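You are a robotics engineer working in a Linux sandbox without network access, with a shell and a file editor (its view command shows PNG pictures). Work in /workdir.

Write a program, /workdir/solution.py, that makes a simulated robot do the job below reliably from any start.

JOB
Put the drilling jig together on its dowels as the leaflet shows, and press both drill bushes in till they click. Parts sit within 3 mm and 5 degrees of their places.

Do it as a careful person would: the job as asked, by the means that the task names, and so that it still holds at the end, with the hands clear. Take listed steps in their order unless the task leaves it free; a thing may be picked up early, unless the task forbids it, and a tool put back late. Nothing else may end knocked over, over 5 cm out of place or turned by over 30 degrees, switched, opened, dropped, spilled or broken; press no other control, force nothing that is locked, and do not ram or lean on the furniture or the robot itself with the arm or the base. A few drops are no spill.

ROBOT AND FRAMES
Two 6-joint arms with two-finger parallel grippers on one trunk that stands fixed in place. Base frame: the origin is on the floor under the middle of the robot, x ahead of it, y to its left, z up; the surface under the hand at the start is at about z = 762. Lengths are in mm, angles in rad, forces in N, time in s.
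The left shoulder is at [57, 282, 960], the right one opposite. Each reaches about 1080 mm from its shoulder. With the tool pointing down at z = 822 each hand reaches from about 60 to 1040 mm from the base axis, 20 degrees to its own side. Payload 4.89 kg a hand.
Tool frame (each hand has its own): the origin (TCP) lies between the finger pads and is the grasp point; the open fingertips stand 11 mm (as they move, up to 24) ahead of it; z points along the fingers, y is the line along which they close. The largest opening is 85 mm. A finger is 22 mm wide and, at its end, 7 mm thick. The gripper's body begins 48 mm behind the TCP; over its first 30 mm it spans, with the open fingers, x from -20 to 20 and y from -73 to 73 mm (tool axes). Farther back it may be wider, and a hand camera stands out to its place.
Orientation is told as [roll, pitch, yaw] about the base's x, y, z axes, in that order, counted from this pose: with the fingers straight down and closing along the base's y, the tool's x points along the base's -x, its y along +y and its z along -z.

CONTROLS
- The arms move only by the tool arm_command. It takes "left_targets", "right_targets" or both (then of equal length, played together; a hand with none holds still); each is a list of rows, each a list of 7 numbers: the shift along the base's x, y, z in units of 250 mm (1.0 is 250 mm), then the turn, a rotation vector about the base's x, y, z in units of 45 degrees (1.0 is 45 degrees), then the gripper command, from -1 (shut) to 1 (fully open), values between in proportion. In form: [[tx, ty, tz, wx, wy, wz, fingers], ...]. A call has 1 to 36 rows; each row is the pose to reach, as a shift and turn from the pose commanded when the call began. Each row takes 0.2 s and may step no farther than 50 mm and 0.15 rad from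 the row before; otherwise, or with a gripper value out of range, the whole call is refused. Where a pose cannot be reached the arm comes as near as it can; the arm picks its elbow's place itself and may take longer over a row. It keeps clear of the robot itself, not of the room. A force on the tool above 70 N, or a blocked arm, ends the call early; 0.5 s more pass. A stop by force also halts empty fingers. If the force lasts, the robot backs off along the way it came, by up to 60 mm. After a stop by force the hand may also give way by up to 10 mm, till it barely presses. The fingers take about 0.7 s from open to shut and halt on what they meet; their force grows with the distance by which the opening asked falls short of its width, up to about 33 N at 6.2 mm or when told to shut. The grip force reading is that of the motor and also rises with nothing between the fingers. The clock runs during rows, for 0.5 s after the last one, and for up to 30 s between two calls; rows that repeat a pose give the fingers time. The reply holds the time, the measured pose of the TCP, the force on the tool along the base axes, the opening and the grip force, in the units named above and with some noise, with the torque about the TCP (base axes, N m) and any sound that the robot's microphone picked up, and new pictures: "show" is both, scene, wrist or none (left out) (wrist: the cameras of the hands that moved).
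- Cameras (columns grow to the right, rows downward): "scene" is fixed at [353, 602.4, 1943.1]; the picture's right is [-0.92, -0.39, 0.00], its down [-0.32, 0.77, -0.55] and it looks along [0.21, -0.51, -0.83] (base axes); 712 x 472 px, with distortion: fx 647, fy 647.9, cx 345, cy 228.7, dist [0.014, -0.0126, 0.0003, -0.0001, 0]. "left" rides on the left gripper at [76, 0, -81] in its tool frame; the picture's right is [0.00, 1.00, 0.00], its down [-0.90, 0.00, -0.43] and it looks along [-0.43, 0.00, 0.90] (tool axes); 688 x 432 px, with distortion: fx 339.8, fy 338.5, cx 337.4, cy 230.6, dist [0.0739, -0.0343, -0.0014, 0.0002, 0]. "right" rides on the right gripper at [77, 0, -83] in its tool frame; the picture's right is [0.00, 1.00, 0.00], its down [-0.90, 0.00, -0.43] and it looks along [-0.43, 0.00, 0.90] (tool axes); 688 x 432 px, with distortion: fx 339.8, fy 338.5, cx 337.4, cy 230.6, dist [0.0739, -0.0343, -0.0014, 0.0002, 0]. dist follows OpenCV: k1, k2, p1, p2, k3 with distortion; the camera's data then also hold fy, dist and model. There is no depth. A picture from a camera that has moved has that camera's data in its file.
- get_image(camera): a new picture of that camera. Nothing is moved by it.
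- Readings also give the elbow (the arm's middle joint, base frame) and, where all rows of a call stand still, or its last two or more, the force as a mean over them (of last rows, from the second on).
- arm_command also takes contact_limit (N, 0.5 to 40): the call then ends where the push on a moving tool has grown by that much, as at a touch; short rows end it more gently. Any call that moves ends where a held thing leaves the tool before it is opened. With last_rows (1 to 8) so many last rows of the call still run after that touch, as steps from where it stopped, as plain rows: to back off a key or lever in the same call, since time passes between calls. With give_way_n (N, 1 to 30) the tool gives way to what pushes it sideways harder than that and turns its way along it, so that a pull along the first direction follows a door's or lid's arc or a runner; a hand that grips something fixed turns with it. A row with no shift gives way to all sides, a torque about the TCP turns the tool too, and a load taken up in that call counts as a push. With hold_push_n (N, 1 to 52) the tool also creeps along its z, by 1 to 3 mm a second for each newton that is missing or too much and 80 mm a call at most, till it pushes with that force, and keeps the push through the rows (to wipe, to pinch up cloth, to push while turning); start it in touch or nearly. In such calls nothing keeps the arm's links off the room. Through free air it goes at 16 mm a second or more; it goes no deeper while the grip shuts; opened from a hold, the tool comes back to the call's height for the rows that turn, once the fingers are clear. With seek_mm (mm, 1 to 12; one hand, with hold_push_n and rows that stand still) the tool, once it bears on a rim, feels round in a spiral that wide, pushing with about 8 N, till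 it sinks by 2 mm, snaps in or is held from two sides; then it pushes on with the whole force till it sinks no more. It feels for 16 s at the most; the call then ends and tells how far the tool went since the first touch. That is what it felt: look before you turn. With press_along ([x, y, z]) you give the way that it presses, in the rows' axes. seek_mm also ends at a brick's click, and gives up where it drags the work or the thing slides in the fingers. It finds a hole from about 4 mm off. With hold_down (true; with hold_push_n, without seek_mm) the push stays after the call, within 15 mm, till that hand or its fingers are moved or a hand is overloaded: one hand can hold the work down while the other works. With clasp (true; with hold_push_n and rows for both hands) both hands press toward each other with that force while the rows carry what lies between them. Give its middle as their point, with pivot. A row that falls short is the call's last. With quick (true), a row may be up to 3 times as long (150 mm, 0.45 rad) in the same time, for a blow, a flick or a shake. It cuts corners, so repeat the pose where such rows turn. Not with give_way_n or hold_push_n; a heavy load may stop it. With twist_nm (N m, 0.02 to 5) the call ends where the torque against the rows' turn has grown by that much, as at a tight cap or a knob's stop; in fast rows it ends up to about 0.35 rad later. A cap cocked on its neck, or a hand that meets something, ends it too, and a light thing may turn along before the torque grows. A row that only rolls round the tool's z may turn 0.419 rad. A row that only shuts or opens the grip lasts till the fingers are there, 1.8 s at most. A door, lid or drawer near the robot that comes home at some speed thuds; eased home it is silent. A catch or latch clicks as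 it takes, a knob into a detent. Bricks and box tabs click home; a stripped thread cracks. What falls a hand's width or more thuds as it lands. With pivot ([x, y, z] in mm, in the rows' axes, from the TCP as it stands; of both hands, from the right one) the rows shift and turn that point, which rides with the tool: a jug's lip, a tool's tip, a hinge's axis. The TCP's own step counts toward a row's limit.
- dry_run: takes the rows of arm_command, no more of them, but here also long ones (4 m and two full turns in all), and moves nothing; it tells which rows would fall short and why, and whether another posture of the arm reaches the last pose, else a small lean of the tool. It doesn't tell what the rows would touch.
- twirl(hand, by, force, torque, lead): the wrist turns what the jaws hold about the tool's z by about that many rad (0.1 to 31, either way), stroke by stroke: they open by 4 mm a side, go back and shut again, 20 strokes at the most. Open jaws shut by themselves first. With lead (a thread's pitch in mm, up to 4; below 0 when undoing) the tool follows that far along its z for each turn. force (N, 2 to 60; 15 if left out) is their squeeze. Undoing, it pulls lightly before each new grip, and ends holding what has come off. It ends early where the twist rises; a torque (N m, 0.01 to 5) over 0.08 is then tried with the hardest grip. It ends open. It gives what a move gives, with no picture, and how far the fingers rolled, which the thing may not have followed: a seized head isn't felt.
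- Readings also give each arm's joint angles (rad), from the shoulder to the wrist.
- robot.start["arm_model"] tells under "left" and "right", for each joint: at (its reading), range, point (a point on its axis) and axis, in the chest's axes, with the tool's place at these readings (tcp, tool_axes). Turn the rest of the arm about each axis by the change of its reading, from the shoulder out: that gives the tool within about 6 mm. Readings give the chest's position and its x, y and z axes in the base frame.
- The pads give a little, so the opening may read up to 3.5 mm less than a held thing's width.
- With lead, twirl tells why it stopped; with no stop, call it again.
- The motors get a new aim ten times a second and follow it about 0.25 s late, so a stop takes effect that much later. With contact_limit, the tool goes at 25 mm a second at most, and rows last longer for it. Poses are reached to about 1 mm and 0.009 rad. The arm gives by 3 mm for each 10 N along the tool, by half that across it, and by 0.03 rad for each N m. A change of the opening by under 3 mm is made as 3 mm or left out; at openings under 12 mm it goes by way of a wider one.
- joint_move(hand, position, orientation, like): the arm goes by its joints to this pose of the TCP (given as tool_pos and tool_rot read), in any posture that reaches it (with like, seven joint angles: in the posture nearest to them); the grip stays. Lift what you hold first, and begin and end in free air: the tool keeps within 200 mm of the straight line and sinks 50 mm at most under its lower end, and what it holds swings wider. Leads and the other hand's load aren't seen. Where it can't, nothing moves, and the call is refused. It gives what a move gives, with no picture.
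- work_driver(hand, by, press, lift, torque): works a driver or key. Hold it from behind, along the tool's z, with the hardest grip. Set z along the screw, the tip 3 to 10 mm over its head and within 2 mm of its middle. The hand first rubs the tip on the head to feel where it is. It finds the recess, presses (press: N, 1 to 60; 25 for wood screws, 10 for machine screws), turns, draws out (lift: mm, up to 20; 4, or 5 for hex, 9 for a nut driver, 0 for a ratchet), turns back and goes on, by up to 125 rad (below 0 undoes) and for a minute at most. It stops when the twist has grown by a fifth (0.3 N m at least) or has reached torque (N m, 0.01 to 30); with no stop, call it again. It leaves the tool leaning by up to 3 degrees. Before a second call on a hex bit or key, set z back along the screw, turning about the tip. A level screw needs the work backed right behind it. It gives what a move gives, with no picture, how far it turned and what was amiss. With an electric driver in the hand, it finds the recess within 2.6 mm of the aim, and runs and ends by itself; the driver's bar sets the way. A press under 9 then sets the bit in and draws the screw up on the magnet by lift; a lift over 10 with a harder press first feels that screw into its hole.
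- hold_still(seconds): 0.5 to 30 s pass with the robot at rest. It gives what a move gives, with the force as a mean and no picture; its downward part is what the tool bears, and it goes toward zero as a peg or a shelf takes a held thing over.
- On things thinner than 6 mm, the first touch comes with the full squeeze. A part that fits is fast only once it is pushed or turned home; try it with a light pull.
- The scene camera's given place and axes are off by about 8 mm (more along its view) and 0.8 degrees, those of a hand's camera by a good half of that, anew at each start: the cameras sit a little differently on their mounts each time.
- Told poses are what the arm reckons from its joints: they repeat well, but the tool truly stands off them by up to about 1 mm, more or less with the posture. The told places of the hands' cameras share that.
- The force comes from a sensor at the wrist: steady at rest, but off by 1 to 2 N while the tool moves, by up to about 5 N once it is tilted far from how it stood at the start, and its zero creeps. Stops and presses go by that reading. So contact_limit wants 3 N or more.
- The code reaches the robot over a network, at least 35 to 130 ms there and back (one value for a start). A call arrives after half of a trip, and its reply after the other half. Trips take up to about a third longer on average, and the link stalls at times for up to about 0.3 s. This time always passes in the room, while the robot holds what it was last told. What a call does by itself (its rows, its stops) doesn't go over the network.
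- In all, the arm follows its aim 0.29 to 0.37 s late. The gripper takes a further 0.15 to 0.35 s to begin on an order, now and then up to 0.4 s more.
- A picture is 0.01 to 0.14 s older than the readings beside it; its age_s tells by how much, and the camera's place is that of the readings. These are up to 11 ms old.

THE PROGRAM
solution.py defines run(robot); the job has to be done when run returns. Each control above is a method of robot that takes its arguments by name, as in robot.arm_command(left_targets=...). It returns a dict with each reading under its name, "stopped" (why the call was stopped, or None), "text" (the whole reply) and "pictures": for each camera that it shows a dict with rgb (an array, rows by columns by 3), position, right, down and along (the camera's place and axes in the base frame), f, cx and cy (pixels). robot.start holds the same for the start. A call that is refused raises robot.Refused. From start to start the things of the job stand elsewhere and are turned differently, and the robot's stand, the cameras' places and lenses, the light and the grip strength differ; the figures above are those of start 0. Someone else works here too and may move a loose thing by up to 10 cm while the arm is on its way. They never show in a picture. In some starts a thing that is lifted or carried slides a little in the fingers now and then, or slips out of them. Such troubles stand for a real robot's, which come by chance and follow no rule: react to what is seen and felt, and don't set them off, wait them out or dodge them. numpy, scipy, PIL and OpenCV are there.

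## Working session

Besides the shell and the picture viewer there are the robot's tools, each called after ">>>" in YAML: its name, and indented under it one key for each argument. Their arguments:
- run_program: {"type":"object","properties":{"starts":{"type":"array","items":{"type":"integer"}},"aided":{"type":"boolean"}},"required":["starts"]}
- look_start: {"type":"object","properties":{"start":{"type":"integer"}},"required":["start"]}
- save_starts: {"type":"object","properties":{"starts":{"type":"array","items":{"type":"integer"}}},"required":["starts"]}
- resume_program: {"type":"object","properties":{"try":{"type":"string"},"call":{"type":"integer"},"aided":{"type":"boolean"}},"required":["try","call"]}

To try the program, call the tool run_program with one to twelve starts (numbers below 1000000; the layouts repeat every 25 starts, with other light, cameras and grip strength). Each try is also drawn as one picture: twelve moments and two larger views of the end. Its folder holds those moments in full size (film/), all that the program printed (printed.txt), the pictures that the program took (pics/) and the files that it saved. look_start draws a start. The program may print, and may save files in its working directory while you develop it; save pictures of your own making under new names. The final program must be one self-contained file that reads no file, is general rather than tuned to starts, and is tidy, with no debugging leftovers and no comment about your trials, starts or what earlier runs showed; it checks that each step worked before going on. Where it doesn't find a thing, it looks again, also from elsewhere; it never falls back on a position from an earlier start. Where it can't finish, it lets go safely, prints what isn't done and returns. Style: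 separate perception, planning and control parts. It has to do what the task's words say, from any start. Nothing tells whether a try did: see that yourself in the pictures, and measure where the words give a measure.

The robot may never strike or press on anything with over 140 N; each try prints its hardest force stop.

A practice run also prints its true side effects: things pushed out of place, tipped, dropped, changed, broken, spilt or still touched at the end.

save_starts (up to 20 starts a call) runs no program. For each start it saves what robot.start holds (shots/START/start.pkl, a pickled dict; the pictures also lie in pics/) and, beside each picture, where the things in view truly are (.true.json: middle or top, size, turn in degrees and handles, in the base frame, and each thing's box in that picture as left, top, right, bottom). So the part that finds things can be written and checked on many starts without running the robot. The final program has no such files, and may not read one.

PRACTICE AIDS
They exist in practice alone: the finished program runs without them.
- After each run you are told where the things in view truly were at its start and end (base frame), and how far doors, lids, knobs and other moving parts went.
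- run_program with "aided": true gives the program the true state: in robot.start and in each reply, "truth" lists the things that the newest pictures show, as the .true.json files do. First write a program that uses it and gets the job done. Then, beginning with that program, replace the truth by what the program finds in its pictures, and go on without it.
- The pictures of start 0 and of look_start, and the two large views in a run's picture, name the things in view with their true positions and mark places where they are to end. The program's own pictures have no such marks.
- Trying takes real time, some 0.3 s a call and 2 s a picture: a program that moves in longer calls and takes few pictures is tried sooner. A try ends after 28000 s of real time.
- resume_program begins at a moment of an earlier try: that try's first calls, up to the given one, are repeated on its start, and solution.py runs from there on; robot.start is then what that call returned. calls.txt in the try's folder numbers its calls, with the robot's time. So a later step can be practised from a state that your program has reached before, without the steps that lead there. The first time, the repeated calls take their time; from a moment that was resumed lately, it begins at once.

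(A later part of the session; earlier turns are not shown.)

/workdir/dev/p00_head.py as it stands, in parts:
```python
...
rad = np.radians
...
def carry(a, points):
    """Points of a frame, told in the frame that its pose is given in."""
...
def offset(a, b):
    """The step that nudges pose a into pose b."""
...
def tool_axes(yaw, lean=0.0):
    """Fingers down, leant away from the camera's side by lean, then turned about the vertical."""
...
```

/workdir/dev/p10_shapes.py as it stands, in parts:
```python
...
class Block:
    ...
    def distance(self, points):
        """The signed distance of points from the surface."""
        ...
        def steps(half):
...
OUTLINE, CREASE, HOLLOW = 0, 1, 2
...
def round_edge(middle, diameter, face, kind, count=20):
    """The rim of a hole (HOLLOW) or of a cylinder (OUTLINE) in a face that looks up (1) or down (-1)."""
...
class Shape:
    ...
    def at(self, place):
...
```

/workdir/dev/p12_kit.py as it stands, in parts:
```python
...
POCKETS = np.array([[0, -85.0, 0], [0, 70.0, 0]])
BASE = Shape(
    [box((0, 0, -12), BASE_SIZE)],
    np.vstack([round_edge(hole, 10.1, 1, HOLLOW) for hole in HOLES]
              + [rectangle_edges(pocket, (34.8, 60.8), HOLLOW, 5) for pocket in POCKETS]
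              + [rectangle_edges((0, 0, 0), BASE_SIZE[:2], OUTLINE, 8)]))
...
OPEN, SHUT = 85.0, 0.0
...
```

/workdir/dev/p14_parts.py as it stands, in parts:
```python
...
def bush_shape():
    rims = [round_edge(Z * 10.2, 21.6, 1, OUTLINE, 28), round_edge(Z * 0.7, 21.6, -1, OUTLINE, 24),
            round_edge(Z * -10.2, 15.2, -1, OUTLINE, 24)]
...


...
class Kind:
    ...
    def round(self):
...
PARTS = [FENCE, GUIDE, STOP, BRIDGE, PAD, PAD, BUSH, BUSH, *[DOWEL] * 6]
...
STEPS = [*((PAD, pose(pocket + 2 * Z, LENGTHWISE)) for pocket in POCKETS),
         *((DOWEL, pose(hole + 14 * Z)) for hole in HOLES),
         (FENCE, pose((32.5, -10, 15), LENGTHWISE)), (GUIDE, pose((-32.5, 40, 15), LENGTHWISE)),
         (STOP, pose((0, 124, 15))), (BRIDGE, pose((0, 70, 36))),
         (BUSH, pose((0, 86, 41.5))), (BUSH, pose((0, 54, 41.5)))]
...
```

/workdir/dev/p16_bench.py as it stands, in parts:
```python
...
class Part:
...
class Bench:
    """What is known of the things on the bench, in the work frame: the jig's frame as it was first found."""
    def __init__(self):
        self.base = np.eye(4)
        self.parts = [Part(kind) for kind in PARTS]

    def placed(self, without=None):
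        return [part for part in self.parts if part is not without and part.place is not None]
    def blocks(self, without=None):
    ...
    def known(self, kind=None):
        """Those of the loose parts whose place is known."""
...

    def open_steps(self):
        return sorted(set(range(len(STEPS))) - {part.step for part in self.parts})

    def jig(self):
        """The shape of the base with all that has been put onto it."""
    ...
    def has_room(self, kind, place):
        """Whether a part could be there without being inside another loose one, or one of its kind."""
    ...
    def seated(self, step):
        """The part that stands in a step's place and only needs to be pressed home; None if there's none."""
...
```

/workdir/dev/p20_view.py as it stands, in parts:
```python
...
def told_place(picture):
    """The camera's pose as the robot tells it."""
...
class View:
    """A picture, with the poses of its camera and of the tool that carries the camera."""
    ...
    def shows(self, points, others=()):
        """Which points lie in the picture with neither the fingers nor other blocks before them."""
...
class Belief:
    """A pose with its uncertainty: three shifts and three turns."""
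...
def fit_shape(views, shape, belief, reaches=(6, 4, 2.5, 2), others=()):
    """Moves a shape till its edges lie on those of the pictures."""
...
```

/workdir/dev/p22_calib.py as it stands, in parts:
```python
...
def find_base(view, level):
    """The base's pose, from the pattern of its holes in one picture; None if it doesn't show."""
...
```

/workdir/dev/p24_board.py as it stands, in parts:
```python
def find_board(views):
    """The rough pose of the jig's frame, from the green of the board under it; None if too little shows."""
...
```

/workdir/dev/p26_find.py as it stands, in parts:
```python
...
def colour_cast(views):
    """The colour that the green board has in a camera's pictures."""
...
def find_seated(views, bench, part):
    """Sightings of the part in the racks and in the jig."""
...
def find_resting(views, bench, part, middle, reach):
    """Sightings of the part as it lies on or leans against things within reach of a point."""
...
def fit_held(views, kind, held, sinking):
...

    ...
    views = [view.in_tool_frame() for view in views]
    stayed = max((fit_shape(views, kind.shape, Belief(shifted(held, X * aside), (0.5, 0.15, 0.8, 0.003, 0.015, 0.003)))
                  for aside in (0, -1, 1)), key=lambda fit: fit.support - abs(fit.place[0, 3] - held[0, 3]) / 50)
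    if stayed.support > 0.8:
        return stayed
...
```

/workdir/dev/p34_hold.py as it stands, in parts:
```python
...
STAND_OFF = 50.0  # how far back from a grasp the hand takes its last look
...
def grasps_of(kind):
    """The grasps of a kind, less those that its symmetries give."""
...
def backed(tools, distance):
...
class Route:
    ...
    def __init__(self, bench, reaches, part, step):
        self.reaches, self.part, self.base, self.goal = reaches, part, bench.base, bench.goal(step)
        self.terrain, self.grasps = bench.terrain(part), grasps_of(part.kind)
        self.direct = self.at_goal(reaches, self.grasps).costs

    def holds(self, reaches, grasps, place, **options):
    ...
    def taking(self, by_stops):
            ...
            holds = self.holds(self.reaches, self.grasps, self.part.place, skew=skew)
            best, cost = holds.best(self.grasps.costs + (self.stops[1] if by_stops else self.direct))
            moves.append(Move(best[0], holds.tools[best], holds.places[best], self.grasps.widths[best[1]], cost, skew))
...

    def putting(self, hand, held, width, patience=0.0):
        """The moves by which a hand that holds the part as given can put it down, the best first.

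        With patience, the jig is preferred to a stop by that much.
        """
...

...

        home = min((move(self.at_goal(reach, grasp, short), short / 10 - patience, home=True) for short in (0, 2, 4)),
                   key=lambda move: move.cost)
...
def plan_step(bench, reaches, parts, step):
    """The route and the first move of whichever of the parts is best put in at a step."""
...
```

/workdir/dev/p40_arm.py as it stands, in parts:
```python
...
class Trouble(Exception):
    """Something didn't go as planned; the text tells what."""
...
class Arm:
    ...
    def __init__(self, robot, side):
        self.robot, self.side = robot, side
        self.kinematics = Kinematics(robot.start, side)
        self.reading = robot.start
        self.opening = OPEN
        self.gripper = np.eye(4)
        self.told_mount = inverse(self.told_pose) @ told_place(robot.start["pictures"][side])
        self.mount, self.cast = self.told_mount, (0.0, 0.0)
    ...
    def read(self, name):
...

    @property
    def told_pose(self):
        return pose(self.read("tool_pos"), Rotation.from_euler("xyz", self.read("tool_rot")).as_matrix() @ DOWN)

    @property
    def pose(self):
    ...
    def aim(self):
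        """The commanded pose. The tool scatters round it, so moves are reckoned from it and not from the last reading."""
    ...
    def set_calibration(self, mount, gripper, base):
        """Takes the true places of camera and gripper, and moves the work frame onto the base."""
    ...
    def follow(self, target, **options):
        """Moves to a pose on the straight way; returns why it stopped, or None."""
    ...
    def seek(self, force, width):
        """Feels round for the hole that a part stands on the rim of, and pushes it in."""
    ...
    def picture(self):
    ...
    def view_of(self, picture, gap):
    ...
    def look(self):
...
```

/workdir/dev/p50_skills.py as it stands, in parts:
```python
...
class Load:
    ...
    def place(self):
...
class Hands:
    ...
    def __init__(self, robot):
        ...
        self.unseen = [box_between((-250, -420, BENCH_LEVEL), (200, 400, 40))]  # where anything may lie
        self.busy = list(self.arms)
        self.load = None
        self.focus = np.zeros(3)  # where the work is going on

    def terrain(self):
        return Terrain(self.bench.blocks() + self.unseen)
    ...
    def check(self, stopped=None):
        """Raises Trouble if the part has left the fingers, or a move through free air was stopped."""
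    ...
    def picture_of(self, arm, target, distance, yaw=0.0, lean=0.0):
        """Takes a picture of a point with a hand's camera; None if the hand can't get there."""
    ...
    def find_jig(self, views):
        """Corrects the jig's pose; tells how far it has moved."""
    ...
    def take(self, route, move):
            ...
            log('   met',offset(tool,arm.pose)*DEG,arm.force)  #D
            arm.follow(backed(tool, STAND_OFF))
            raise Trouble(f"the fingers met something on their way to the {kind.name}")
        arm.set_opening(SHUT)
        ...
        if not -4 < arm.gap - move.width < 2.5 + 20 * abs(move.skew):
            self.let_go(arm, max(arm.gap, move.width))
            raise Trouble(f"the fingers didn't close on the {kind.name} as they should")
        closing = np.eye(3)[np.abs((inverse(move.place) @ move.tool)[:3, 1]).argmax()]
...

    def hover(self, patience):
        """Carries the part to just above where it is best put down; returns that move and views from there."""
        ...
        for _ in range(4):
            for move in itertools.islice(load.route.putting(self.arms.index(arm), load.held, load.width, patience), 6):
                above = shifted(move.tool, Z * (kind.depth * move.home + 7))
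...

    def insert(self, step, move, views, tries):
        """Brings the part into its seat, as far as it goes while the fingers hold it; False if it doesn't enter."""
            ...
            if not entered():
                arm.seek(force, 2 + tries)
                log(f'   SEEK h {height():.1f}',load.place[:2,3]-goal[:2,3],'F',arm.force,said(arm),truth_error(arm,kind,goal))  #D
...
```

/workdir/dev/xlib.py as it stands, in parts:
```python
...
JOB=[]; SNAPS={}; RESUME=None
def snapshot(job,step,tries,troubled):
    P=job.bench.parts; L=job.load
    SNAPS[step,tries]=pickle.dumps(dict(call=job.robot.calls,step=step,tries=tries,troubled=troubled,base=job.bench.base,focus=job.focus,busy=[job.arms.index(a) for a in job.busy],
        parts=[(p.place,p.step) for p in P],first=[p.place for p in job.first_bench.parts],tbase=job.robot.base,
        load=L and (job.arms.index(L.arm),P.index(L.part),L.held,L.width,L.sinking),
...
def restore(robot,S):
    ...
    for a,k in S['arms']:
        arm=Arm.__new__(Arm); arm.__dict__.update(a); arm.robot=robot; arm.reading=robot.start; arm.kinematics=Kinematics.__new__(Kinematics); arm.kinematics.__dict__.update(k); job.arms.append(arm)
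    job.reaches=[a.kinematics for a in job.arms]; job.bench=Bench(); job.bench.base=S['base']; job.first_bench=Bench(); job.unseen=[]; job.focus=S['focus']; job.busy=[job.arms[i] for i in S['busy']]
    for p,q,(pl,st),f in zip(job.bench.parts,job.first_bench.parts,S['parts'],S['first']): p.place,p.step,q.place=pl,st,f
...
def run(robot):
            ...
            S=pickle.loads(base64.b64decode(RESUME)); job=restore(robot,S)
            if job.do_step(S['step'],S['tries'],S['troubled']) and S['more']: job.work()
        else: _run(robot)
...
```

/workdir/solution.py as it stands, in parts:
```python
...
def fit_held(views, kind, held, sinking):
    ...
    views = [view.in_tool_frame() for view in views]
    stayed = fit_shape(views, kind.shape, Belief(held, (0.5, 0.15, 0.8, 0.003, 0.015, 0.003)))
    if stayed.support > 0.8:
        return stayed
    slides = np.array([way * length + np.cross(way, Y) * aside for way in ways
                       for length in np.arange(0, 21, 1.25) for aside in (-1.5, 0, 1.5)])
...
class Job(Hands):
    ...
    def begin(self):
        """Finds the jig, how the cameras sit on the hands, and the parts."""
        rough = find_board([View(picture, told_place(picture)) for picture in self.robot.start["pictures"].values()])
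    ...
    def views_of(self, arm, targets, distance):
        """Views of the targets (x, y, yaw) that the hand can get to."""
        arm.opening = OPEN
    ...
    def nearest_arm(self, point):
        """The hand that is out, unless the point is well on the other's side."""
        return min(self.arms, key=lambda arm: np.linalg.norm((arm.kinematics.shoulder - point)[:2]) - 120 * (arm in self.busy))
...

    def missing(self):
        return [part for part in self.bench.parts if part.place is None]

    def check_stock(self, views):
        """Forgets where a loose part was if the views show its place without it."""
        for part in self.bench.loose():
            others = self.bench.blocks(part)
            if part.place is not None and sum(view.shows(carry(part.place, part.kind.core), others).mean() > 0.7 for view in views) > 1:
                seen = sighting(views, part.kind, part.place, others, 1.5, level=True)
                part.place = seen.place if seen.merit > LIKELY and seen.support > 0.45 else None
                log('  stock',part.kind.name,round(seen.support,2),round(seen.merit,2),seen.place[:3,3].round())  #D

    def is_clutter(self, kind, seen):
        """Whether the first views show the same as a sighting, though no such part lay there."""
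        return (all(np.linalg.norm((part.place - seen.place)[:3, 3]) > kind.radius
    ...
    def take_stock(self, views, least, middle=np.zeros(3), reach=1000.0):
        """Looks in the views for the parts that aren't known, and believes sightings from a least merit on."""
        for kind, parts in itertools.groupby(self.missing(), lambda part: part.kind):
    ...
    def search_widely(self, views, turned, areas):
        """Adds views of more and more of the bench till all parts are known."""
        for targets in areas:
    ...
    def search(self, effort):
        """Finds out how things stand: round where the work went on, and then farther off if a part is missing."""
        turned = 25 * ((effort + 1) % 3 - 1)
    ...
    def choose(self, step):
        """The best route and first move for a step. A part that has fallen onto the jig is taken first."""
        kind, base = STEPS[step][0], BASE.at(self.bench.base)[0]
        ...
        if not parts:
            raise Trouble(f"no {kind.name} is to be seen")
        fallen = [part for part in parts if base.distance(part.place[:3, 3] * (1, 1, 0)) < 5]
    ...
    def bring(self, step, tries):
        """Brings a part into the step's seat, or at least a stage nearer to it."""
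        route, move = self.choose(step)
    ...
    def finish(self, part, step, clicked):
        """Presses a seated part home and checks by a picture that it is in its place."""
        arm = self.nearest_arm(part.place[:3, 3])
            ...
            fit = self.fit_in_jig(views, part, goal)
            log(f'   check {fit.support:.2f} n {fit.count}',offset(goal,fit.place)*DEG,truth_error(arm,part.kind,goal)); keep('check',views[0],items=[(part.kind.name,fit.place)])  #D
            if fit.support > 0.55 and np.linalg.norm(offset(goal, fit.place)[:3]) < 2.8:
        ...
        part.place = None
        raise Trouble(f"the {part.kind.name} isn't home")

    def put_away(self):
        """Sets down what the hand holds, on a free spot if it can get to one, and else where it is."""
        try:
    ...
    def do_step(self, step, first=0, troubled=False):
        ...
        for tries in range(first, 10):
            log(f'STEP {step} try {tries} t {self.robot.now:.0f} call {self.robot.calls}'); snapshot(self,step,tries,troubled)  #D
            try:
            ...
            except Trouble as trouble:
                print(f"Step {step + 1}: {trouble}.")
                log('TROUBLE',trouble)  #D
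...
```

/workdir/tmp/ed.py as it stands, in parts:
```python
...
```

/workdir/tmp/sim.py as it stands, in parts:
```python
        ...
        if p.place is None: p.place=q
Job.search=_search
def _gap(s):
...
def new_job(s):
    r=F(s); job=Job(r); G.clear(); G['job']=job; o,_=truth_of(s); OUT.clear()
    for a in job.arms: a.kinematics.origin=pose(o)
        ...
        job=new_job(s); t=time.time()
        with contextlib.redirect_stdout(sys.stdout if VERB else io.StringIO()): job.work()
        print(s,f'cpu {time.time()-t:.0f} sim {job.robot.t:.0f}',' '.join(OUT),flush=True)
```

View /workdir/tmp/a.png

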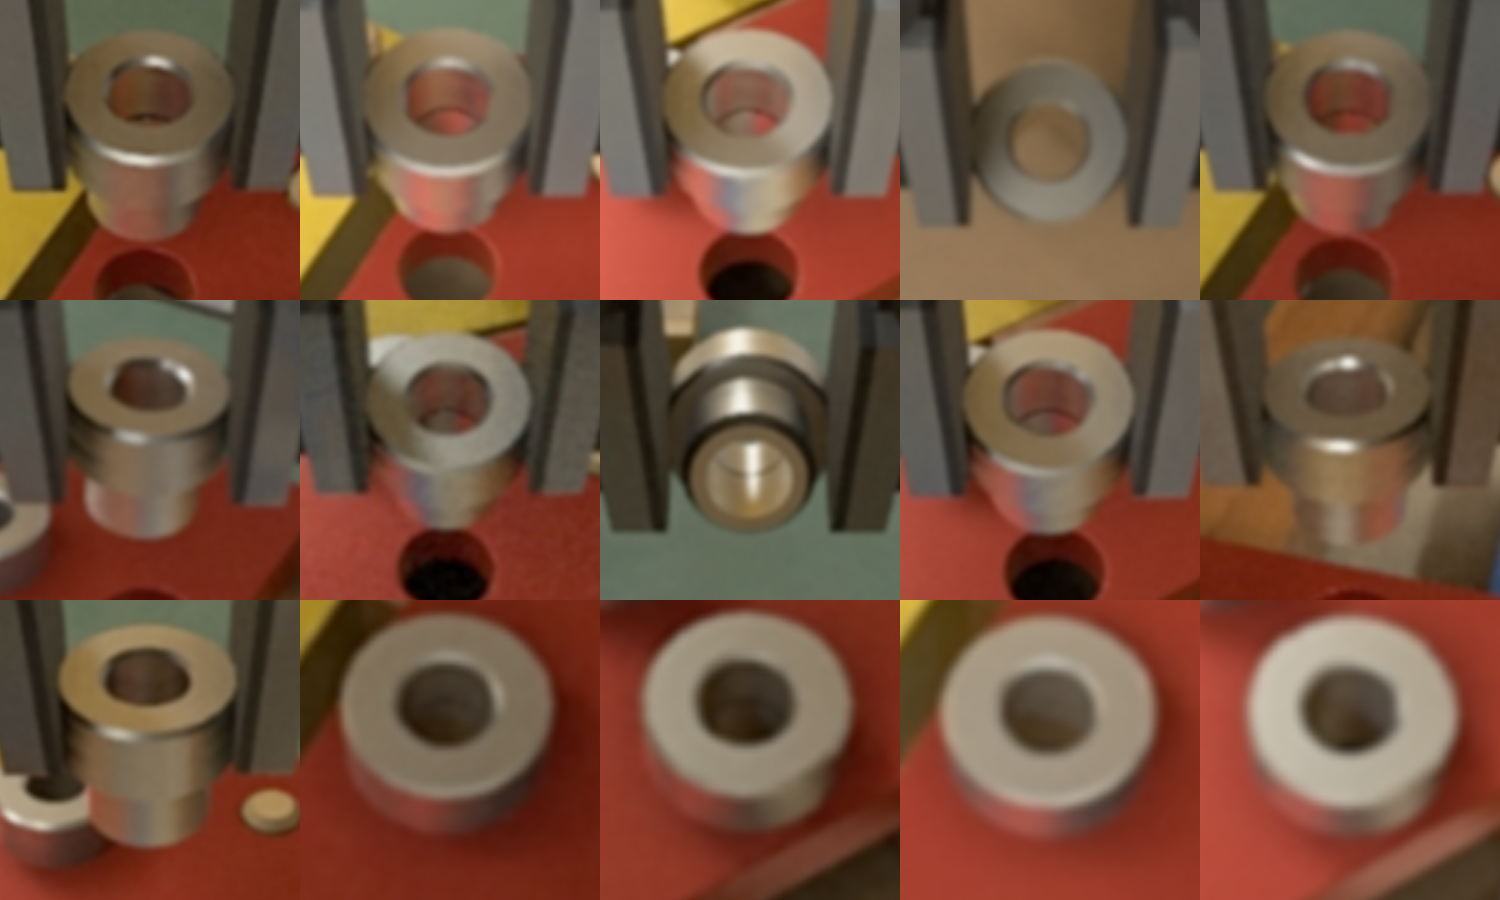

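```bash
cd /workdir; cat > tmp/e.py <<'EOF'
exec(open('/workdir/tmp/ed.py').read())
sub('p14_parts.py','round_edge(Z * 10.2, 21.6, 1, OUTLINE, 28)','round_edge(Z * 10.5, 20.9, 1, OUTLINE, 28)')
EOF
python tmp/e.py; cd tmp; python t16.py 015 | tail -8; grep -h "press 55\|press 8" ../runs/015_start*/log.txt | grep -B1 clicks | awk '/clicks/{print $4,$(NF-5),$(NF-4),$(NF-3)} !/clicks/&&/press/{printf "%s -> ",$4}' | tr '\n' ';'; echo; grep -h " check " ../runs/015_start*/log.txt | awk '{print $2}' | sort -n | head -12 | tr '\n' ' '; echo; grep -h " jig sup" ../runs/015_start*/log.txt | awk '{print $3"/"$5}' | sort -n | head -12 | tr '\n' ' '; echo; grep -h -A14 "more h [3-9]\|more h 10" ../runs/015_start44/log.txt | head -40 | cut -c1-150
```

```text
bush bridge 8 sup [0.7  0.72 0.74] med [-0.19 -0.02  0.18 -0.05] mad [0.48 0.   0.19 0.08]
drill bush 22 sup [0.57 0.6  0.77] med [-0.25  0.03 -0.02  0.31] mad [0.19 0.02 0.34 0.29]
015_start26 2 backing pad 0.87 [-0.8 -0.   0.  -2.4]
015_start30 26 drill bush 0.61 [-3.7 -0.   6.1  0.5]
015_start32 20 end stop 0.92 [-1.6  0.   3.5  0.2]
015_start33 26 drill bush 0.7 [-2.  -0.  -1.2  0.5]
015_start43 16 long fence 0.57 [ 0.4  0.  -2.2  0.3]
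015_start43 22 end stop 0.9 [-0.5  0.1 -2.4 -0.2]
1.1 -> 0.1 clicks 1 TRUE[-0.0;1.0 -> -0.3 clicks 1 TRUE[0.0;1.4 -> 0.1 1 TRUE[ 0.0;1.1 -> 0.1 clicks 1 TRUE[2.0;1.0 -> -0.4 clicks 1 TRUE[0.0;1.9 -> 0.6 clicks 1 TRUE[2.0;1.5 -> 0.4 1 TRUE[ 0.0;0.6 -> -0.5 clicks 1 TRUE[-1.0;1.7 -> 0.3 clicks 1 TRUE[1.0;1.5 -> 0.5 clicks 1 TRUE[1.0;2.0 -> 0.8 clicks 1 TRUE[-1.0;1.1 -> -0.3 clicks 1 TRUE[0.0;1.7 -> 0.6 clicks 1 TRUE[0.0;1.2 -> 0.2 clicks 1 TRUE[0.0;
0.80 0.80 0.81 0.82 0.82 0.82 0.84 0.84 0.84 0.85 0.85 0.86 
0.57/1171 0.60/723 0.66/546 0.66/758 0.67/515 0.67/552 0.68/633 0.69/569 0.69/718 0.70/615 0.71/1093 0.72/1381 
   more h 9.2 [0.6 0.1] F [ 0.7 -1.0  0.3]  TRUE[ 0.5 -1.0  9.0] T0
   press 8 h 9.5 [-0.3  0.2] F [0.9 0.0 0.9] LIM TRUE[ 0.5 -1.0  9.0] T0
      push [ 0.3 -0.2 -9.2] [0.8 0.0 0.7]
      push [-0.2  0.1 -9.1] [-0.6  0.5  5.8]
      push [-0.7  0.0 -8.9] [-1.6  0.3 10.7]
      push [-0.7  0.0 -8.8] [-0.0  0.6 15.4]
      push [-0.3 -0.1 -8.7] [ 0.2 -0.8 20.9]
      push [ 0.3  0.4 -8.5] [ 0.1  0.3 26.0]
      push [ 0.1  0.0 -6.2] [ 0.5  0.1 27.5]
      push [ 0.1 -0.3 -4.0] [ 0.6  0.4 27.4]
      push [-0.9  0.6 -1.7] [ 0.1  0.1 28.4]
      push [-0.3  0.0  0.7] [ 0.8 -0.9 29.0]
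   press 55 h 0.0 [ 0.5 -0.0] TRUE[ 0.5 -1.0  0.0] T1
   jig sup 0.92 n 378 [-0.1 -0.3  0.1 -0.0 -0.0 -0.0]
   check 0.94 n 54 [ 0.5 -0.2  0.0  0.5  1.0  0.0] TRUE[ 0.5 -1.0  0.0] T1
--
   more h 8.9 [ 0.2 -0.1] F [ 0.7 -0.3  3.6]  TRUE[0.5 0.0 9.0] T0
   press 8 h 9.3 [-0.0  0.1] F [ 0.0 -0.8  1.8] LIM TRUE[0.5 0.0 9.0] T0
      push [ 0.0 -0.1 -9.0] [ 0.4 -0.8  1.0]
      push [ 0.0 -0.1 -8.9] [-0.9 -0.2  6.0]
      push [-0.5  0.1 -8.7] [-0.6 -0.1 11.2]
      push [-0.5  0.1 -8.6] [ 0.6  0.2 16.1]
      push [-0.7  0.4 -8.5] [ 0.2 -0.1 21.8]
      push [ 0.2  0.1 -6.2] [ 0.5 -0.5 23.4]
      push [-0.2  0.7 -3.9] [ 0.1 -0.2 23.5]
      push [-0.5 -0.1 -0.6] [ 0.1 -0.7 22.9]
      push [-0.2 -0.1  0.8] [-0.5 -0.2 26.4]
   press 55 h -0.2 [0.4 0.1] TRUE[0.5 0.0 0.0] T0
   jig sup 0.91 n 434 [ 0.4 -0.1  0.0 -0.0 -0.0  0.1]
   check 0.93 n 53 [ 0.3 -0.2  0.0  0.2  0.9  0.0] TRUE[ 0.5 -0.0  0.0] T0
STEP 8 try 0 t 575 call 300
```

```bash
cd /workdir; cat > tmp/e.py <<'EOF'
exec(open('/workdir/tmp/ed.py').read())
cut('p26_find.py','    stayed = max((fit_shape(','    if stayed.support > 0.8','''    stayed = fit_shape(views, kind.shape, Belief(held, (0.5, 0.15, 0.8, 0.003, 0.015, 0.003)))
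    shaken = fit_shape(views, kind.shape, Belief(held, (1.2, 0.15, 1.2, 0.003, 0.035, 0.003)))
    stayed = shaken if shaken.support > stayed.support + 0.05 else stayed
''')
EOF
python tmp/e.py; cd tmp; python t16.py 015 | tail -13
```

```text
dowel 48 sup [0.75 0.76 0.91] med [ 0.02 -0.   -0.03  0.14] mad [0.1  0.01 0.17 0.11]
long fence 11 sup [0.57 0.58 0.71] med [0.21 0.01 0.31 0.01] mad [0.17 0.05 0.32 0.08]
short guide 9 sup [0.89 0.89 0.91] med [ 0.14 -0.05  0.27 -0.15] mad [0.14 0.03 0.07 0.13]
end stop 9 sup [0.88 0.9  0.91] med [-0.28  0.03  0.3  -0.25] mad [0.29 0.02 0.21 0.1 ]
bush bridge 8 sup [0.7  0.71 0.74] med [-0.21 -0.02  0.15 -0.05] mad [0.48 0.01 0.13 0.11]
drill bush 22 sup [0.52 0.6  0.77] med [-0.25  0.02  0.03  0.4 ] mad [0.15 0.03 0.27 0.36]
015_start26 2 backing pad 0.86 [-0.7 -0.  -0.1 -2.3]
015_start30 26 drill bush 0.63 [-1.3 -0.1  0.3 -3.6]
015_start30 28 drill bush 0.52 [-0.1 -0.   1.9 -0. ]
015_start32 20 end stop 0.91 [-1.4  0.   3.3  0.3]
015_start33 26 drill bush 0.72 [-3.3 -0.   0.6  1.1]
015_start43 16 long fence 0.57 [ 0.4  0.  -2.2  0.3]
015_start43 22 end stop 0.9 [-0.6  0.1 -2.3 -0.3]
```

```bash
cd /workdir; cp -r dev dev_bak2; cat > dev/p60_job.py <<'EOF'


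# ======================================================================================
# The job
# ======================================================================================

SURE, LIKELY = 0.56, 0.34  # the merits from which on a sighting is believed: at once, and when nothing better shows
TRIES_PER_STEP = 14
# How the left hand's camera looks; the right one mirrors it. At the base: y, distance, yaw, lean and opening.
CALIBRATION_LOOKS = [(20, 215, 0, 0, OPEN), (50, 185, 0, 0, 42), (40, 220, 80, 0, OPEN), (30, 210, -60, -20, 60)]
# Over its half of the bench: x, y and yaw.
NEAR_TARGETS = [(100, 60, 0), (95, 260, -15), (-90, 260, 15), (-110, 60, 0)]
FAR_TARGETS = [(-260, 100, 0), (-250, 360, 15), (-40, 430, 0), (190, 370, -30)]


class Job(Hands):
    """Finds the things, and works through the leaflet's steps."""

    def __init__(self, robot):
        super().__init__(robot)
        self.robot = robot
        self.first_views, self.first_bench = [], Bench()  # the bench as it was before the work began
        self.troubled = False

    # ---- getting ready

    def begin(self):
        """Finds the jig, how the cameras sit on the hands, and the parts."""
        self.find_workplace()
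        views = []
        for arm in self.arms:
            self.calibrate(arm)
            views += self.survey(arm, NEAR_TARGETS)
        self.take_stock(views, SURE)
        self.search_widely(views, [FAR_TARGETS])
        self.first_views, self.unseen = views, []
        self.first_bench.parts = [copy.copy(part) for part in self.bench.parts]

    def find_workplace(self):
        """Lays the work frame roughly onto the jig. While the board doesn't show, the hands' cameras look about."""
        pictures = list(self.robot.start["pictures"].values())
        looks = itertools.product((-35, 35), self.arms)
        while (rough := find_board([View(picture, told_place(picture)) for picture in pictures])) is None:
            yaw, arm = next(looks, (None, None))
            if arm is None:
                raise Trouble("the board isn't to be seen")
            self.check(arm.follow(pose(arm.aim[:3, 3], tool_axes(rad(yaw * arm.sign), rad(15)))))
            pictures.append(arm.picture()[0])
        for arm in self.arms:
            arm.kinematics.origin = rough
        self.busy = list(self.arms)

    def calibrate(self, arm):
        """Looks at the base from several sides; if it shows in too few pictures, also from farther back and ahead."""
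        pictures, found = [], []
        for x in (0, -60, 60):
            for y, distance, yaw, lean, arm.opening in CALIBRATION_LOOKS:
                if picture := self.picture_of(arm, (x, y, 0), distance, arm.sign * yaw, lean):
                    pictures.append(picture)
                    view = arm.view_of(*picture)
                    if (base := find_base(view, 0)) is not None:
                        found.append((view, base))
            log('  calibration views',len(found))  #D
            if len(found) >= 3:
                arm.set_calibration(*calibrate(*zip(*found), arm.mount))
                arm.cast = colour_cast([arm.view_of(*picture) for picture in pictures])
                return
        raise Trouble("the jig's base isn't to be seen")

    # ---- finding the parts

    def views_of(self, arm, targets, distance):
        """Views of the targets (x, y, yaw) that the hand can get to."""
        arm.opening = OPEN
        pictures = [self.picture_of(arm, (x, y, -20), distance, yaw) for x, y, yaw in targets]
        views = [arm.view_of(*picture) for picture in pictures if picture]
        [keep('survey',v,items=[]) for v in views]  #D
        return views

    def survey(self, arm, targets, turned=0):
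        return self.views_of(arm, [(x, arm.sign * y, arm.sign * (yaw + turned)) for x, y, yaw in targets], 300)

    def nearest_arm(self, point):
        """The hand that is out, unless the point is well on the other's side."""
        def effort(arm):
            return np.linalg.norm((arm.kinematics.shoulder - point)[:2]) - 120 * (arm in self.busy)

        return min(self.arms, key=effort)

    def look_round(self, point, turned=0):
        return self.views_of(self.nearest_arm(point), [(*point[:2], yaw + turned) for yaw in (-60, 0, 60)], 230)

    def check_stock(self, views):
        """Corrects the places of the loose parts, and forgets those that the views show empty."""
        for part in self.bench.known():
            others, inside = self.bench.blocks(part), carry(part.place, part.kind.core)
            if sum(view.shows(inside, others).mean() > 0.7 for view in views) > 1:
                seen = sighting(views, part.kind, part.place, others, 1.5, level=True)
                part.place = seen.place if seen.merit > LIKELY and seen.support > 0.45 else None
                log('  stock',part.kind.name,round(seen.support,2),round(seen.merit,2),seen.place[:3,3].round())  #D

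    def is_clutter(self, kind, seen):
        """Whether the first views show the same as a sighting, though no such part lay there."""
        return (all(np.linalg.norm((part.place - seen.place)[:3, 3]) > kind.radius for part in self.first_bench.known(kind))
                and sighting(self.first_views, kind, seen.place, self.first_bench.blocks(), 1.5).merit > 0.75 * seen.merit)

    def take_stock(self, views, least, middle=np.zeros(3), reach=1000.0):
        """Looks in the views for the parts that aren't known, and believes sightings from a least merit on."""
        for kind, group in itertools.groupby(self.bench.missing(), lambda part: part.kind):
            parts = list(group)
            found = [seen for seen in find_seated(views, self.bench, parts[0]) if seen.merit > LIKELY + 0.04]
            found += [seen for seen in find_resting(views, self.bench, parts[0], middle, reach)
                      if seen.merit > least and not self.is_clutter(kind, seen)]
            for seen in sorted(found, key=lambda seen: -seen.merit):
                if parts and self.bench.has_room(kind, seen.place) and not self.bench.proved_empty(seen.place):
                    parts.pop(0).place = seen.place
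                    log('  spot',kind.name,round(seen.merit,2),seen.place[:3,3].round(),seen.place[:3,2].round(1))  #D

    def search_widely(self, views, areas, turned=0):
        """Adds views of more and more of the bench till all parts are known."""
        for targets in areas:
            if self.bench.missing():
                for arm in sorted(self.arms, key=lambda arm: arm not in self.busy):
                    views += self.survey(arm, targets, turned)
                self.take_stock(views, SURE)
        self.take_stock(views, LIKELY)

    def search(self, tries):
        """Finds out how things stand: round where the work went on, and then farther off if a part is missing."""
        turned = 25 * (tries % 3 - 1)
        views = self.look_round(self.focus, turned)
        self.find_jig(views)
        self.check_stock(views)
        self.take_stock(views, SURE, self.focus, 190)
        self.search_widely(views, [NEAR_TARGETS, FAR_TARGETS], turned)

    # ---- the steps

    def choose(self, step):
        """The best route and first move for a step. A part that has fallen onto the jig is taken first."""
        kind, base = STEPS[step][0], BASE.at(self.bench.base)[0]
        parts = self.bench.known(kind)
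        if not parts:
            raise Trouble(f"no {kind.name} is to be seen")
        fallen = [part for part in parts if base.distance(part.place[:3, 3] * (1, 1, 0)) < 5]
        if fallen and (plan := plan_step(self.bench, self.reaches, fallen, step))[1].cost < np.inf:
            return plan
        return plan_step(self.bench, self.reaches, parts, step)

    def bring(self, step, tries):
        """Brings a part into the step's seat, or at least a stage nearer to it."""
        route, move = self.choose(step)
        if move.cost == np.inf or self.bench.failures_at(route.part.place) > 2:
            self.drag(route.part)
            self.troubled = True
            return
        self.take(route, move)
        for search_width in (2, 4):
            move, views = self.hover(-tries / 2)
            if not move.home:
                self.set_down()
                return
            if self.insert(step, move, views, search_width):
                return
        raise Trouble(f"the {route.part.kind.name} doesn't go in")

    def finish(self, part, step, clicked):
        """Presses a seated part home and checks by a picture that it is in its place."""
        arm = self.nearest_arm(part.place[:3, 3])
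        if self.press(arm, part, step, clicked):
            views = [arm.look()]
            self.find_jig(views)
            goal = self.bench.goal(step)
            fit = self.fit_in_jig(views, part, goal)
            log(f'   check {fit.support:.2f} n {fit.count}',offset(goal,fit.place)*DEG,truth_error(arm,part.kind,goal)); keep('check',views[0],items=[(part.kind.name,fit.place)])  #D
            if fit.support > 0.55 and np.linalg.norm(offset(goal, fit.place)[:3]) < 2.8:
                part.place, part.step = fit.place, step
                return
        part.place = None
        raise Trouble(f"the {part.kind.name} isn't home")

    def put_away(self):
        """Sets down what the hand holds, on a free spot if it can get to one, and else where it is."""
        try:
            if self.load:
                self.hover(np.inf)
        except Trouble as trouble:
            print(f"While a part was put away, {trouble}.")
        if self.load:
            self.set_down()

    def do_step(self, step):
        """Works at a step till it is done."""
        for tries in range(TRIES_PER_STEP):
            log(f'STEP {step} try {tries} t {self.robot.now:.0f} call {self.robot.calls}'); snapshot(self,step,tries)  #D
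            try:
                if self.troubled or not self.bench.known(STEPS[step][0]):
                    self.put_away()
                    self.search(tries)
                self.troubled, clicks = False, self.clicks
                if self.bench.seated(step) is None:
                    self.bring(step, tries)
                if part := self.bench.seated(step):
                    self.finish(part, step, self.clicks > clicks)
                    return
            except Trouble as trouble:
                print(f"Step {step + 1}: {trouble}.")
                log('TROUBLE',trouble)  #D
                self.troubled = True
        raise Trouble(f"step {step + 1} can't be done")

    def inspect(self):
        """Looks over the finished jig, and opens anew the step of any part that should show and doesn't."""
        views = self.look_round(carry(self.bench.base, POCKETS[1] / 2))
        self.find_jig(views)
        for part in self.bench.placed():
            fit = self.fit_in_jig(views, part, part.place)
            log(f'   final {part.step} {fit.support:.2f} n {fit.count}',offset(self.bench.goal(part.step),fit.place)[:3])  #D
            if fit.count > 40 and fit.support < 0.3:
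                part.place = part.step = None

    def work(self):
        for _ in range(2):
            if self.bench.open_steps():
                for step in self.bench.open_steps():
                    self.do_step(step)
                self.inspect()

    def leave(self):
        """Lets go of what is held, and takes the hands away."""
        for action in (self.put_away, *(functools.partial(self.park, arm) for arm in self.arms)):
            try:
                action()
            except Trouble as trouble:
                print(f"While the hands were taken away, {trouble}.")


def run(robot):
    job = Job(robot)
    try:
        job.begin()
        job.work()
    except Trouble as trouble:
        print(f"Giving up: {trouble}.")
        log('GAVE UP',trouble)  #D
    finally:
        job.leave()
    undone = [f"step {step + 1} ({STEPS[step][0].name})" for step in job.bench.open_steps()]
    print("Not done: " + ", ".join(undone) + "." if undone else "The jig is put together.")
EOF
cat > tmp/e.py <<'EOF'
exec(open('/workdir/tmp/ed.py').read())
sub('p16_bench.py','''        self.parts = [Part(kind) for kind in PARTS]
''','''        self.parts = [Part(kind) for kind in PARTS]
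        self.failed = []  # for each grasp that failed: the part's middle, the tool's pose, and whether nothing was there
''')
sub('p16_bench.py','''    def open_steps(self):''','''    def missing(self):
        return [part for part in self.parts if part.place is None]

    def failures_at(self, place):
        return sum(np.linalg.norm(middle - place[:3, 3]) < 8 for middle, _, _ in self.failed)

    def proved_empty(self, place):
        """Whether the fingers have closed on nothing at a place, and more than once."""
        return sum(empty and np.linalg.norm(middle - place[:3, 3]) < 8 for middle, _, empty in self.failed) > 1

    def open_steps(self):''')
sub('p34_hold.py','''        self.terrain, self.grasps = bench.terrain(part), grasps_of(part.kind)
''','''        self.terrain, self.grasps = bench.terrain(part), grasps_of(part.kind)
        self.failed = [tool for _, tool, _ in bench.failed]
''')
sub('p34_hold.py','''            best, cost = holds.best(''','''            for tool in self.failed:
                holds.costs += 1.5 * (np.abs(holds.tools - tool)[..., :3, :] < (0.2, 0.2, 0.2, 12)).all((-1, -2))
            best, cost = holds.best(''')
sub('p34_hold.py','def putting(self, hand, held, width, patience=0.0):','def putting(self, hand, held, width, bias):')
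sub('p34_hold.py','With patience, the jig is preferred to a stop by that much.','The bias is added to the cost of going straight to the jig.')
sub('p34_hold.py','short / 10 - patience','short / 10 + bias')
sub('p50_skills.py','def hover(self, patience):','def hover(self, bias):')
sub('p50_skills.py','load.width, patience), 6)','load.width, bias), 6)')
sub('p50_skills.py','def insert(self, step, move, views, tries):','def insert(self, step, move, views, search_width):')
sub('p50_skills.py','arm.seek(force, 2 + tries)','arm.seek(force, search_width)')
sub('p50_skills.py','self.busy = list(self.arms)\n','self.busy = []  # the arms that aren\'t parked\n')
sub('p50_skills.py','''    def terrain(self):''','''    @property
    def clicks(self):
        return sum(arm.clicks for arm in self.arms)

    def terrain(self):''')
sub('p50_skills.py','''            arm.follow(backed(tool, STAND_OFF))
            raise''','''            self.bench.failed.append((self.focus, tool, False))
            arm.follow(backed(tool, STAND_OFF))
            raise''')
sub('p50_skills.py','''            self.let_go(arm, max(arm.gap, move.width))
''','''            self.bench.failed.append((self.focus, tool, arm.gap < 3))
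            part.place = part.place if arm.gap > 3 else None
            self.let_go(arm, max(arm.gap, move.width))
''')
sub('p40_arm.py','''        self.robot, self.side = robot, side
''','''        self.robot, self.side = robot, side
        self.sign = 1 if side == "left" else -1
''')
sub('xlib.py','def snapshot(job,step,tries,troubled):','def snapshot(job,step,tries):\n    troubled=job.troubled')
sub('xlib.py',"tbase=job.robot.base,","tbase=job.robot.base,failed=job.bench.failed,")
sub('xlib.py',"job.unseen=[];","job.unseen=[]; job.troubled=S['troubled']; job.bench.failed=S.get('failed',[]);")
sub('xlib.py',"arm.robot=robot;","arm.robot=robot; arm.sign=1 if arm.side=='left' else -1;")
sub('xlib.py',"            if job.do_step(S['step'],S['tries'],S['troubled']) and S['more']: job.work()","            job.do_step(S['step'])\n            if S['more']: job.work(); job.leave()")
s=open('/workdir/tmp/sim.py').read()
s=s.replace("job.unseen=[];","job.unseen=[]; job.busy=list(job.arms);").replace("Job.search=_search","Job.search=_search; Job.inspect=lambda s:None")
s=s.replace("else io.StringIO()): job.work()","else io.StringIO()):\n            try: job.work()\n            except Trouble as e: OUT.append('GAVE UP')\n            job.leave()")
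s=s.replace("G['job']=job;","G['job']=job; global TRIES_PER_STEP; TRIES_PER_STEP=6;")
open('/workdir/tmp/sim.py','w').write(s)
EOF
python tmp/e.py; ./build.sh dev; export OMP_NUM_THREADS=1 OPENBLAS_NUM_THREADS=1; (timeout 560 python tmp/sim.py 8 0 3 4 7 10 16 18  > tmp/s1.txt 2>&1 &  timeout 560 python tmp/sim.py 1 2 5 12 13 19 22 23 > tmp/s2.txt 2>&1; wait); cat tmp/s1.txt tmp/s2.txt | cut -c1-330
```

```text
2325 solution.py
8 cpu 57 sim 345 |0 r0 >0 |1 r0 >0 |2 r0 >0 |3 l0 >0 |4 l0 >0 |5 l0 >0 |6 l0 >0 |7 l0 >0 |8 l0 >0 |9 l0 >0 |10 l0 >0 |11 r0 >0 |12 r0 >0 |13 l14 s0 + r60 >30
0 cpu 55 sim 358 |0 r0 >0 |1 l17 >0 |2 r0 >0 |3 l0 >0 |4 l0 >0 |5 l0 >0 |6 l0 >0 |7 l0 >0 |8 r0 >0 |9 l0 >0 |10 r0 >0 |11 r0 >0 |12 r0 >0 |13 r0 s0 + r60 >30
3 cpu 60 sim 364 |0 r0 >0 |1 r13k >30 |2 r0 >0 |3 r0 >0 |4 l0 >0 |5 l0 >0 |6 l0 >0 |7 l0 >0 |8 r0 >0 |9 r30 >30 |10 l14 >0 |11 r11k >0 |12 r0 >0 |13 r60 s30 + l60 >30
4 cpu 63 sim 373 |0 r0 >0 |1 r0 >0 |2 l0 >0 |3 l0 >0 |4 l0 >0 |5 l0 >0 |6 l0 >0 |7 l0 >0 |8 l0 >0 |9 l0 >0 |10 r45 s45 + l45 s45 + l0 >0 |11 r0 >0 |12 r0 >0 |13 r0 >0
7 cpu 48 sim 348 |0 r0 >0 |1 r0 >0 |2 r0 >0 |3 l0 >0 |4 l0 >0 |5 l0 >0 |6 l0 >0 |7 l0 >0 |8 l30 >30 |9 l0 >0 |10 r0 >0 |11 r0 >0 |12 r0 >0 |13 l15 s0 + r60 >30
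10 cpu 50 sim 373 |0 r0 >0 |1 l19 >0 |2 l0 >0 |3 l0 >0 |4 l0 >0 |5 l0 >0 |6 l0 >0 |7 l0 >0 |8 l19k >15 |9 l0 >0 |10 l15 >15 |11 r30 >30 |12 l15 >15 |13 r60 s30 + l60 >30
16 cpu 53 sim 349 |0 r0 >0 |1 r0 >0 |2 r0 >0 |3 l0 >0 |4 l0 >0 |5 l0 >0 |6 l0 >0 |7 l0 >0 |8 r0 >0 |9 l0 >0 |10 l0 >0 |11 r0 >0 |12 r0 >0 |13 r60 s30 + l60 >30
18 cpu 58 sim 347 |0 r0 >0 |1 l0 >0 |2 r15 >15 |3 l0 >0 |4 l0 >0 |5 l0 >0 |6 l0 >0 |7 l0 >0 |8 l32k >30 |9 l15 >15 |10 l11k >0 |11 r15 >15 |12 r15 >15 |13 r15 s0 + r60 >30
1 cpu 57 sim 352 |0 r0 >0 |1 r22 >0 |2 r0 >0 |3 l0 >0 |4 l0 >0 |5 l0 >0 |6 l0 >0 |7 l0 >0 |8 r0 >0 |9 r45 s45 + l60 >30 |10 r0 >0 |11 r0 >0 |12 r4 >0 |13 r0 >0
2 cpu 42 sim 346 |0 r28 >0 |1 r15 >15 |2 l15 >15 |3 l0 >0 |4 l0 >0 |5 l0 >0 |6 l0 >0 |7 l0 >0 |8 l19k >15 |9 l0 >0 |10 r15 >15 |11 r15 >15 |12 l0 >0 |13 r15 >15
5 cpu 50 sim 348 |0 r0 >0 |1 r0 >0 |2 r0 >0 |3 l0 >0 |4 l0 >0 |5 l0 >0 |6 l0 >0 |7 l0 >0 |8 r15 >15 |9 l0 >0 |10 r0 >0 |11 r0 >0 |12 r0 >0 |13 r0 s0 + r60 >30
12 cpu 53 sim 346 |0 r0 >0 |1 l35 >0 |2 r0 >0 |3 l0 >0 |4 l0 >0 |5 l0 >0 |6 l0 >0 |7 l0 >0 |8 r15 >15 |9 l0 >0 |10 drag[35.  0.  0.] + r0 >0 |11 r0 >0 |12 l0 >0 |13 r0 >0
13 cpu 35 sim 330 |0 r16 >0 |1 r18 >0 |2 r15 >15 |3 l15 >15 |4 l15 >15 |5 l15 >15 |6 l0 >0 |7 l0 >0 |8 r27k >15 |9 l15 >15 |10 l14 >0 |11 r20 >30 |12 r15 >15 |13 r15 >15
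19 cpu 48 sim 362 |0 r0 >0 |1 r0 >0 |2 r15 >15 |3 l0 >0 |4 l0 >0 |5 l0 >0 |6 l0 >0 |7 l0 >0 |8 l45 s45 + r60 s30 + r0 >0 |9 l0 >0 |10 l15 >15 |11 r6 >15 |12 r15 >15 |13 r15 >15
22 cpu 50 sim 343 |0 r33 >0 |1 r15 >15 |2 l15 >15 |3 l0 >0 |4 l0 >0 |5 l0 >0 |6 l0 >0 |7 l0 >0 |8 l19k >15 |9 l0 >0 |10 l15 s15 + l0 >0 |11 r15 >15 |12 l0 >0 |13 r15 >15
23 cpu 38 sim 331 |0 r0 >0 |1 r0 >0 |2 r15 >15 |3 l15 >15 |4 l15 >15 |5 l15 >15 |6 l0 >0 |7 l0 >0 |8 r19k >15 |9 r0 >0 |10 l15 >15 |11 r15 >15 |12 l15 >15 |13 r15 >15
```

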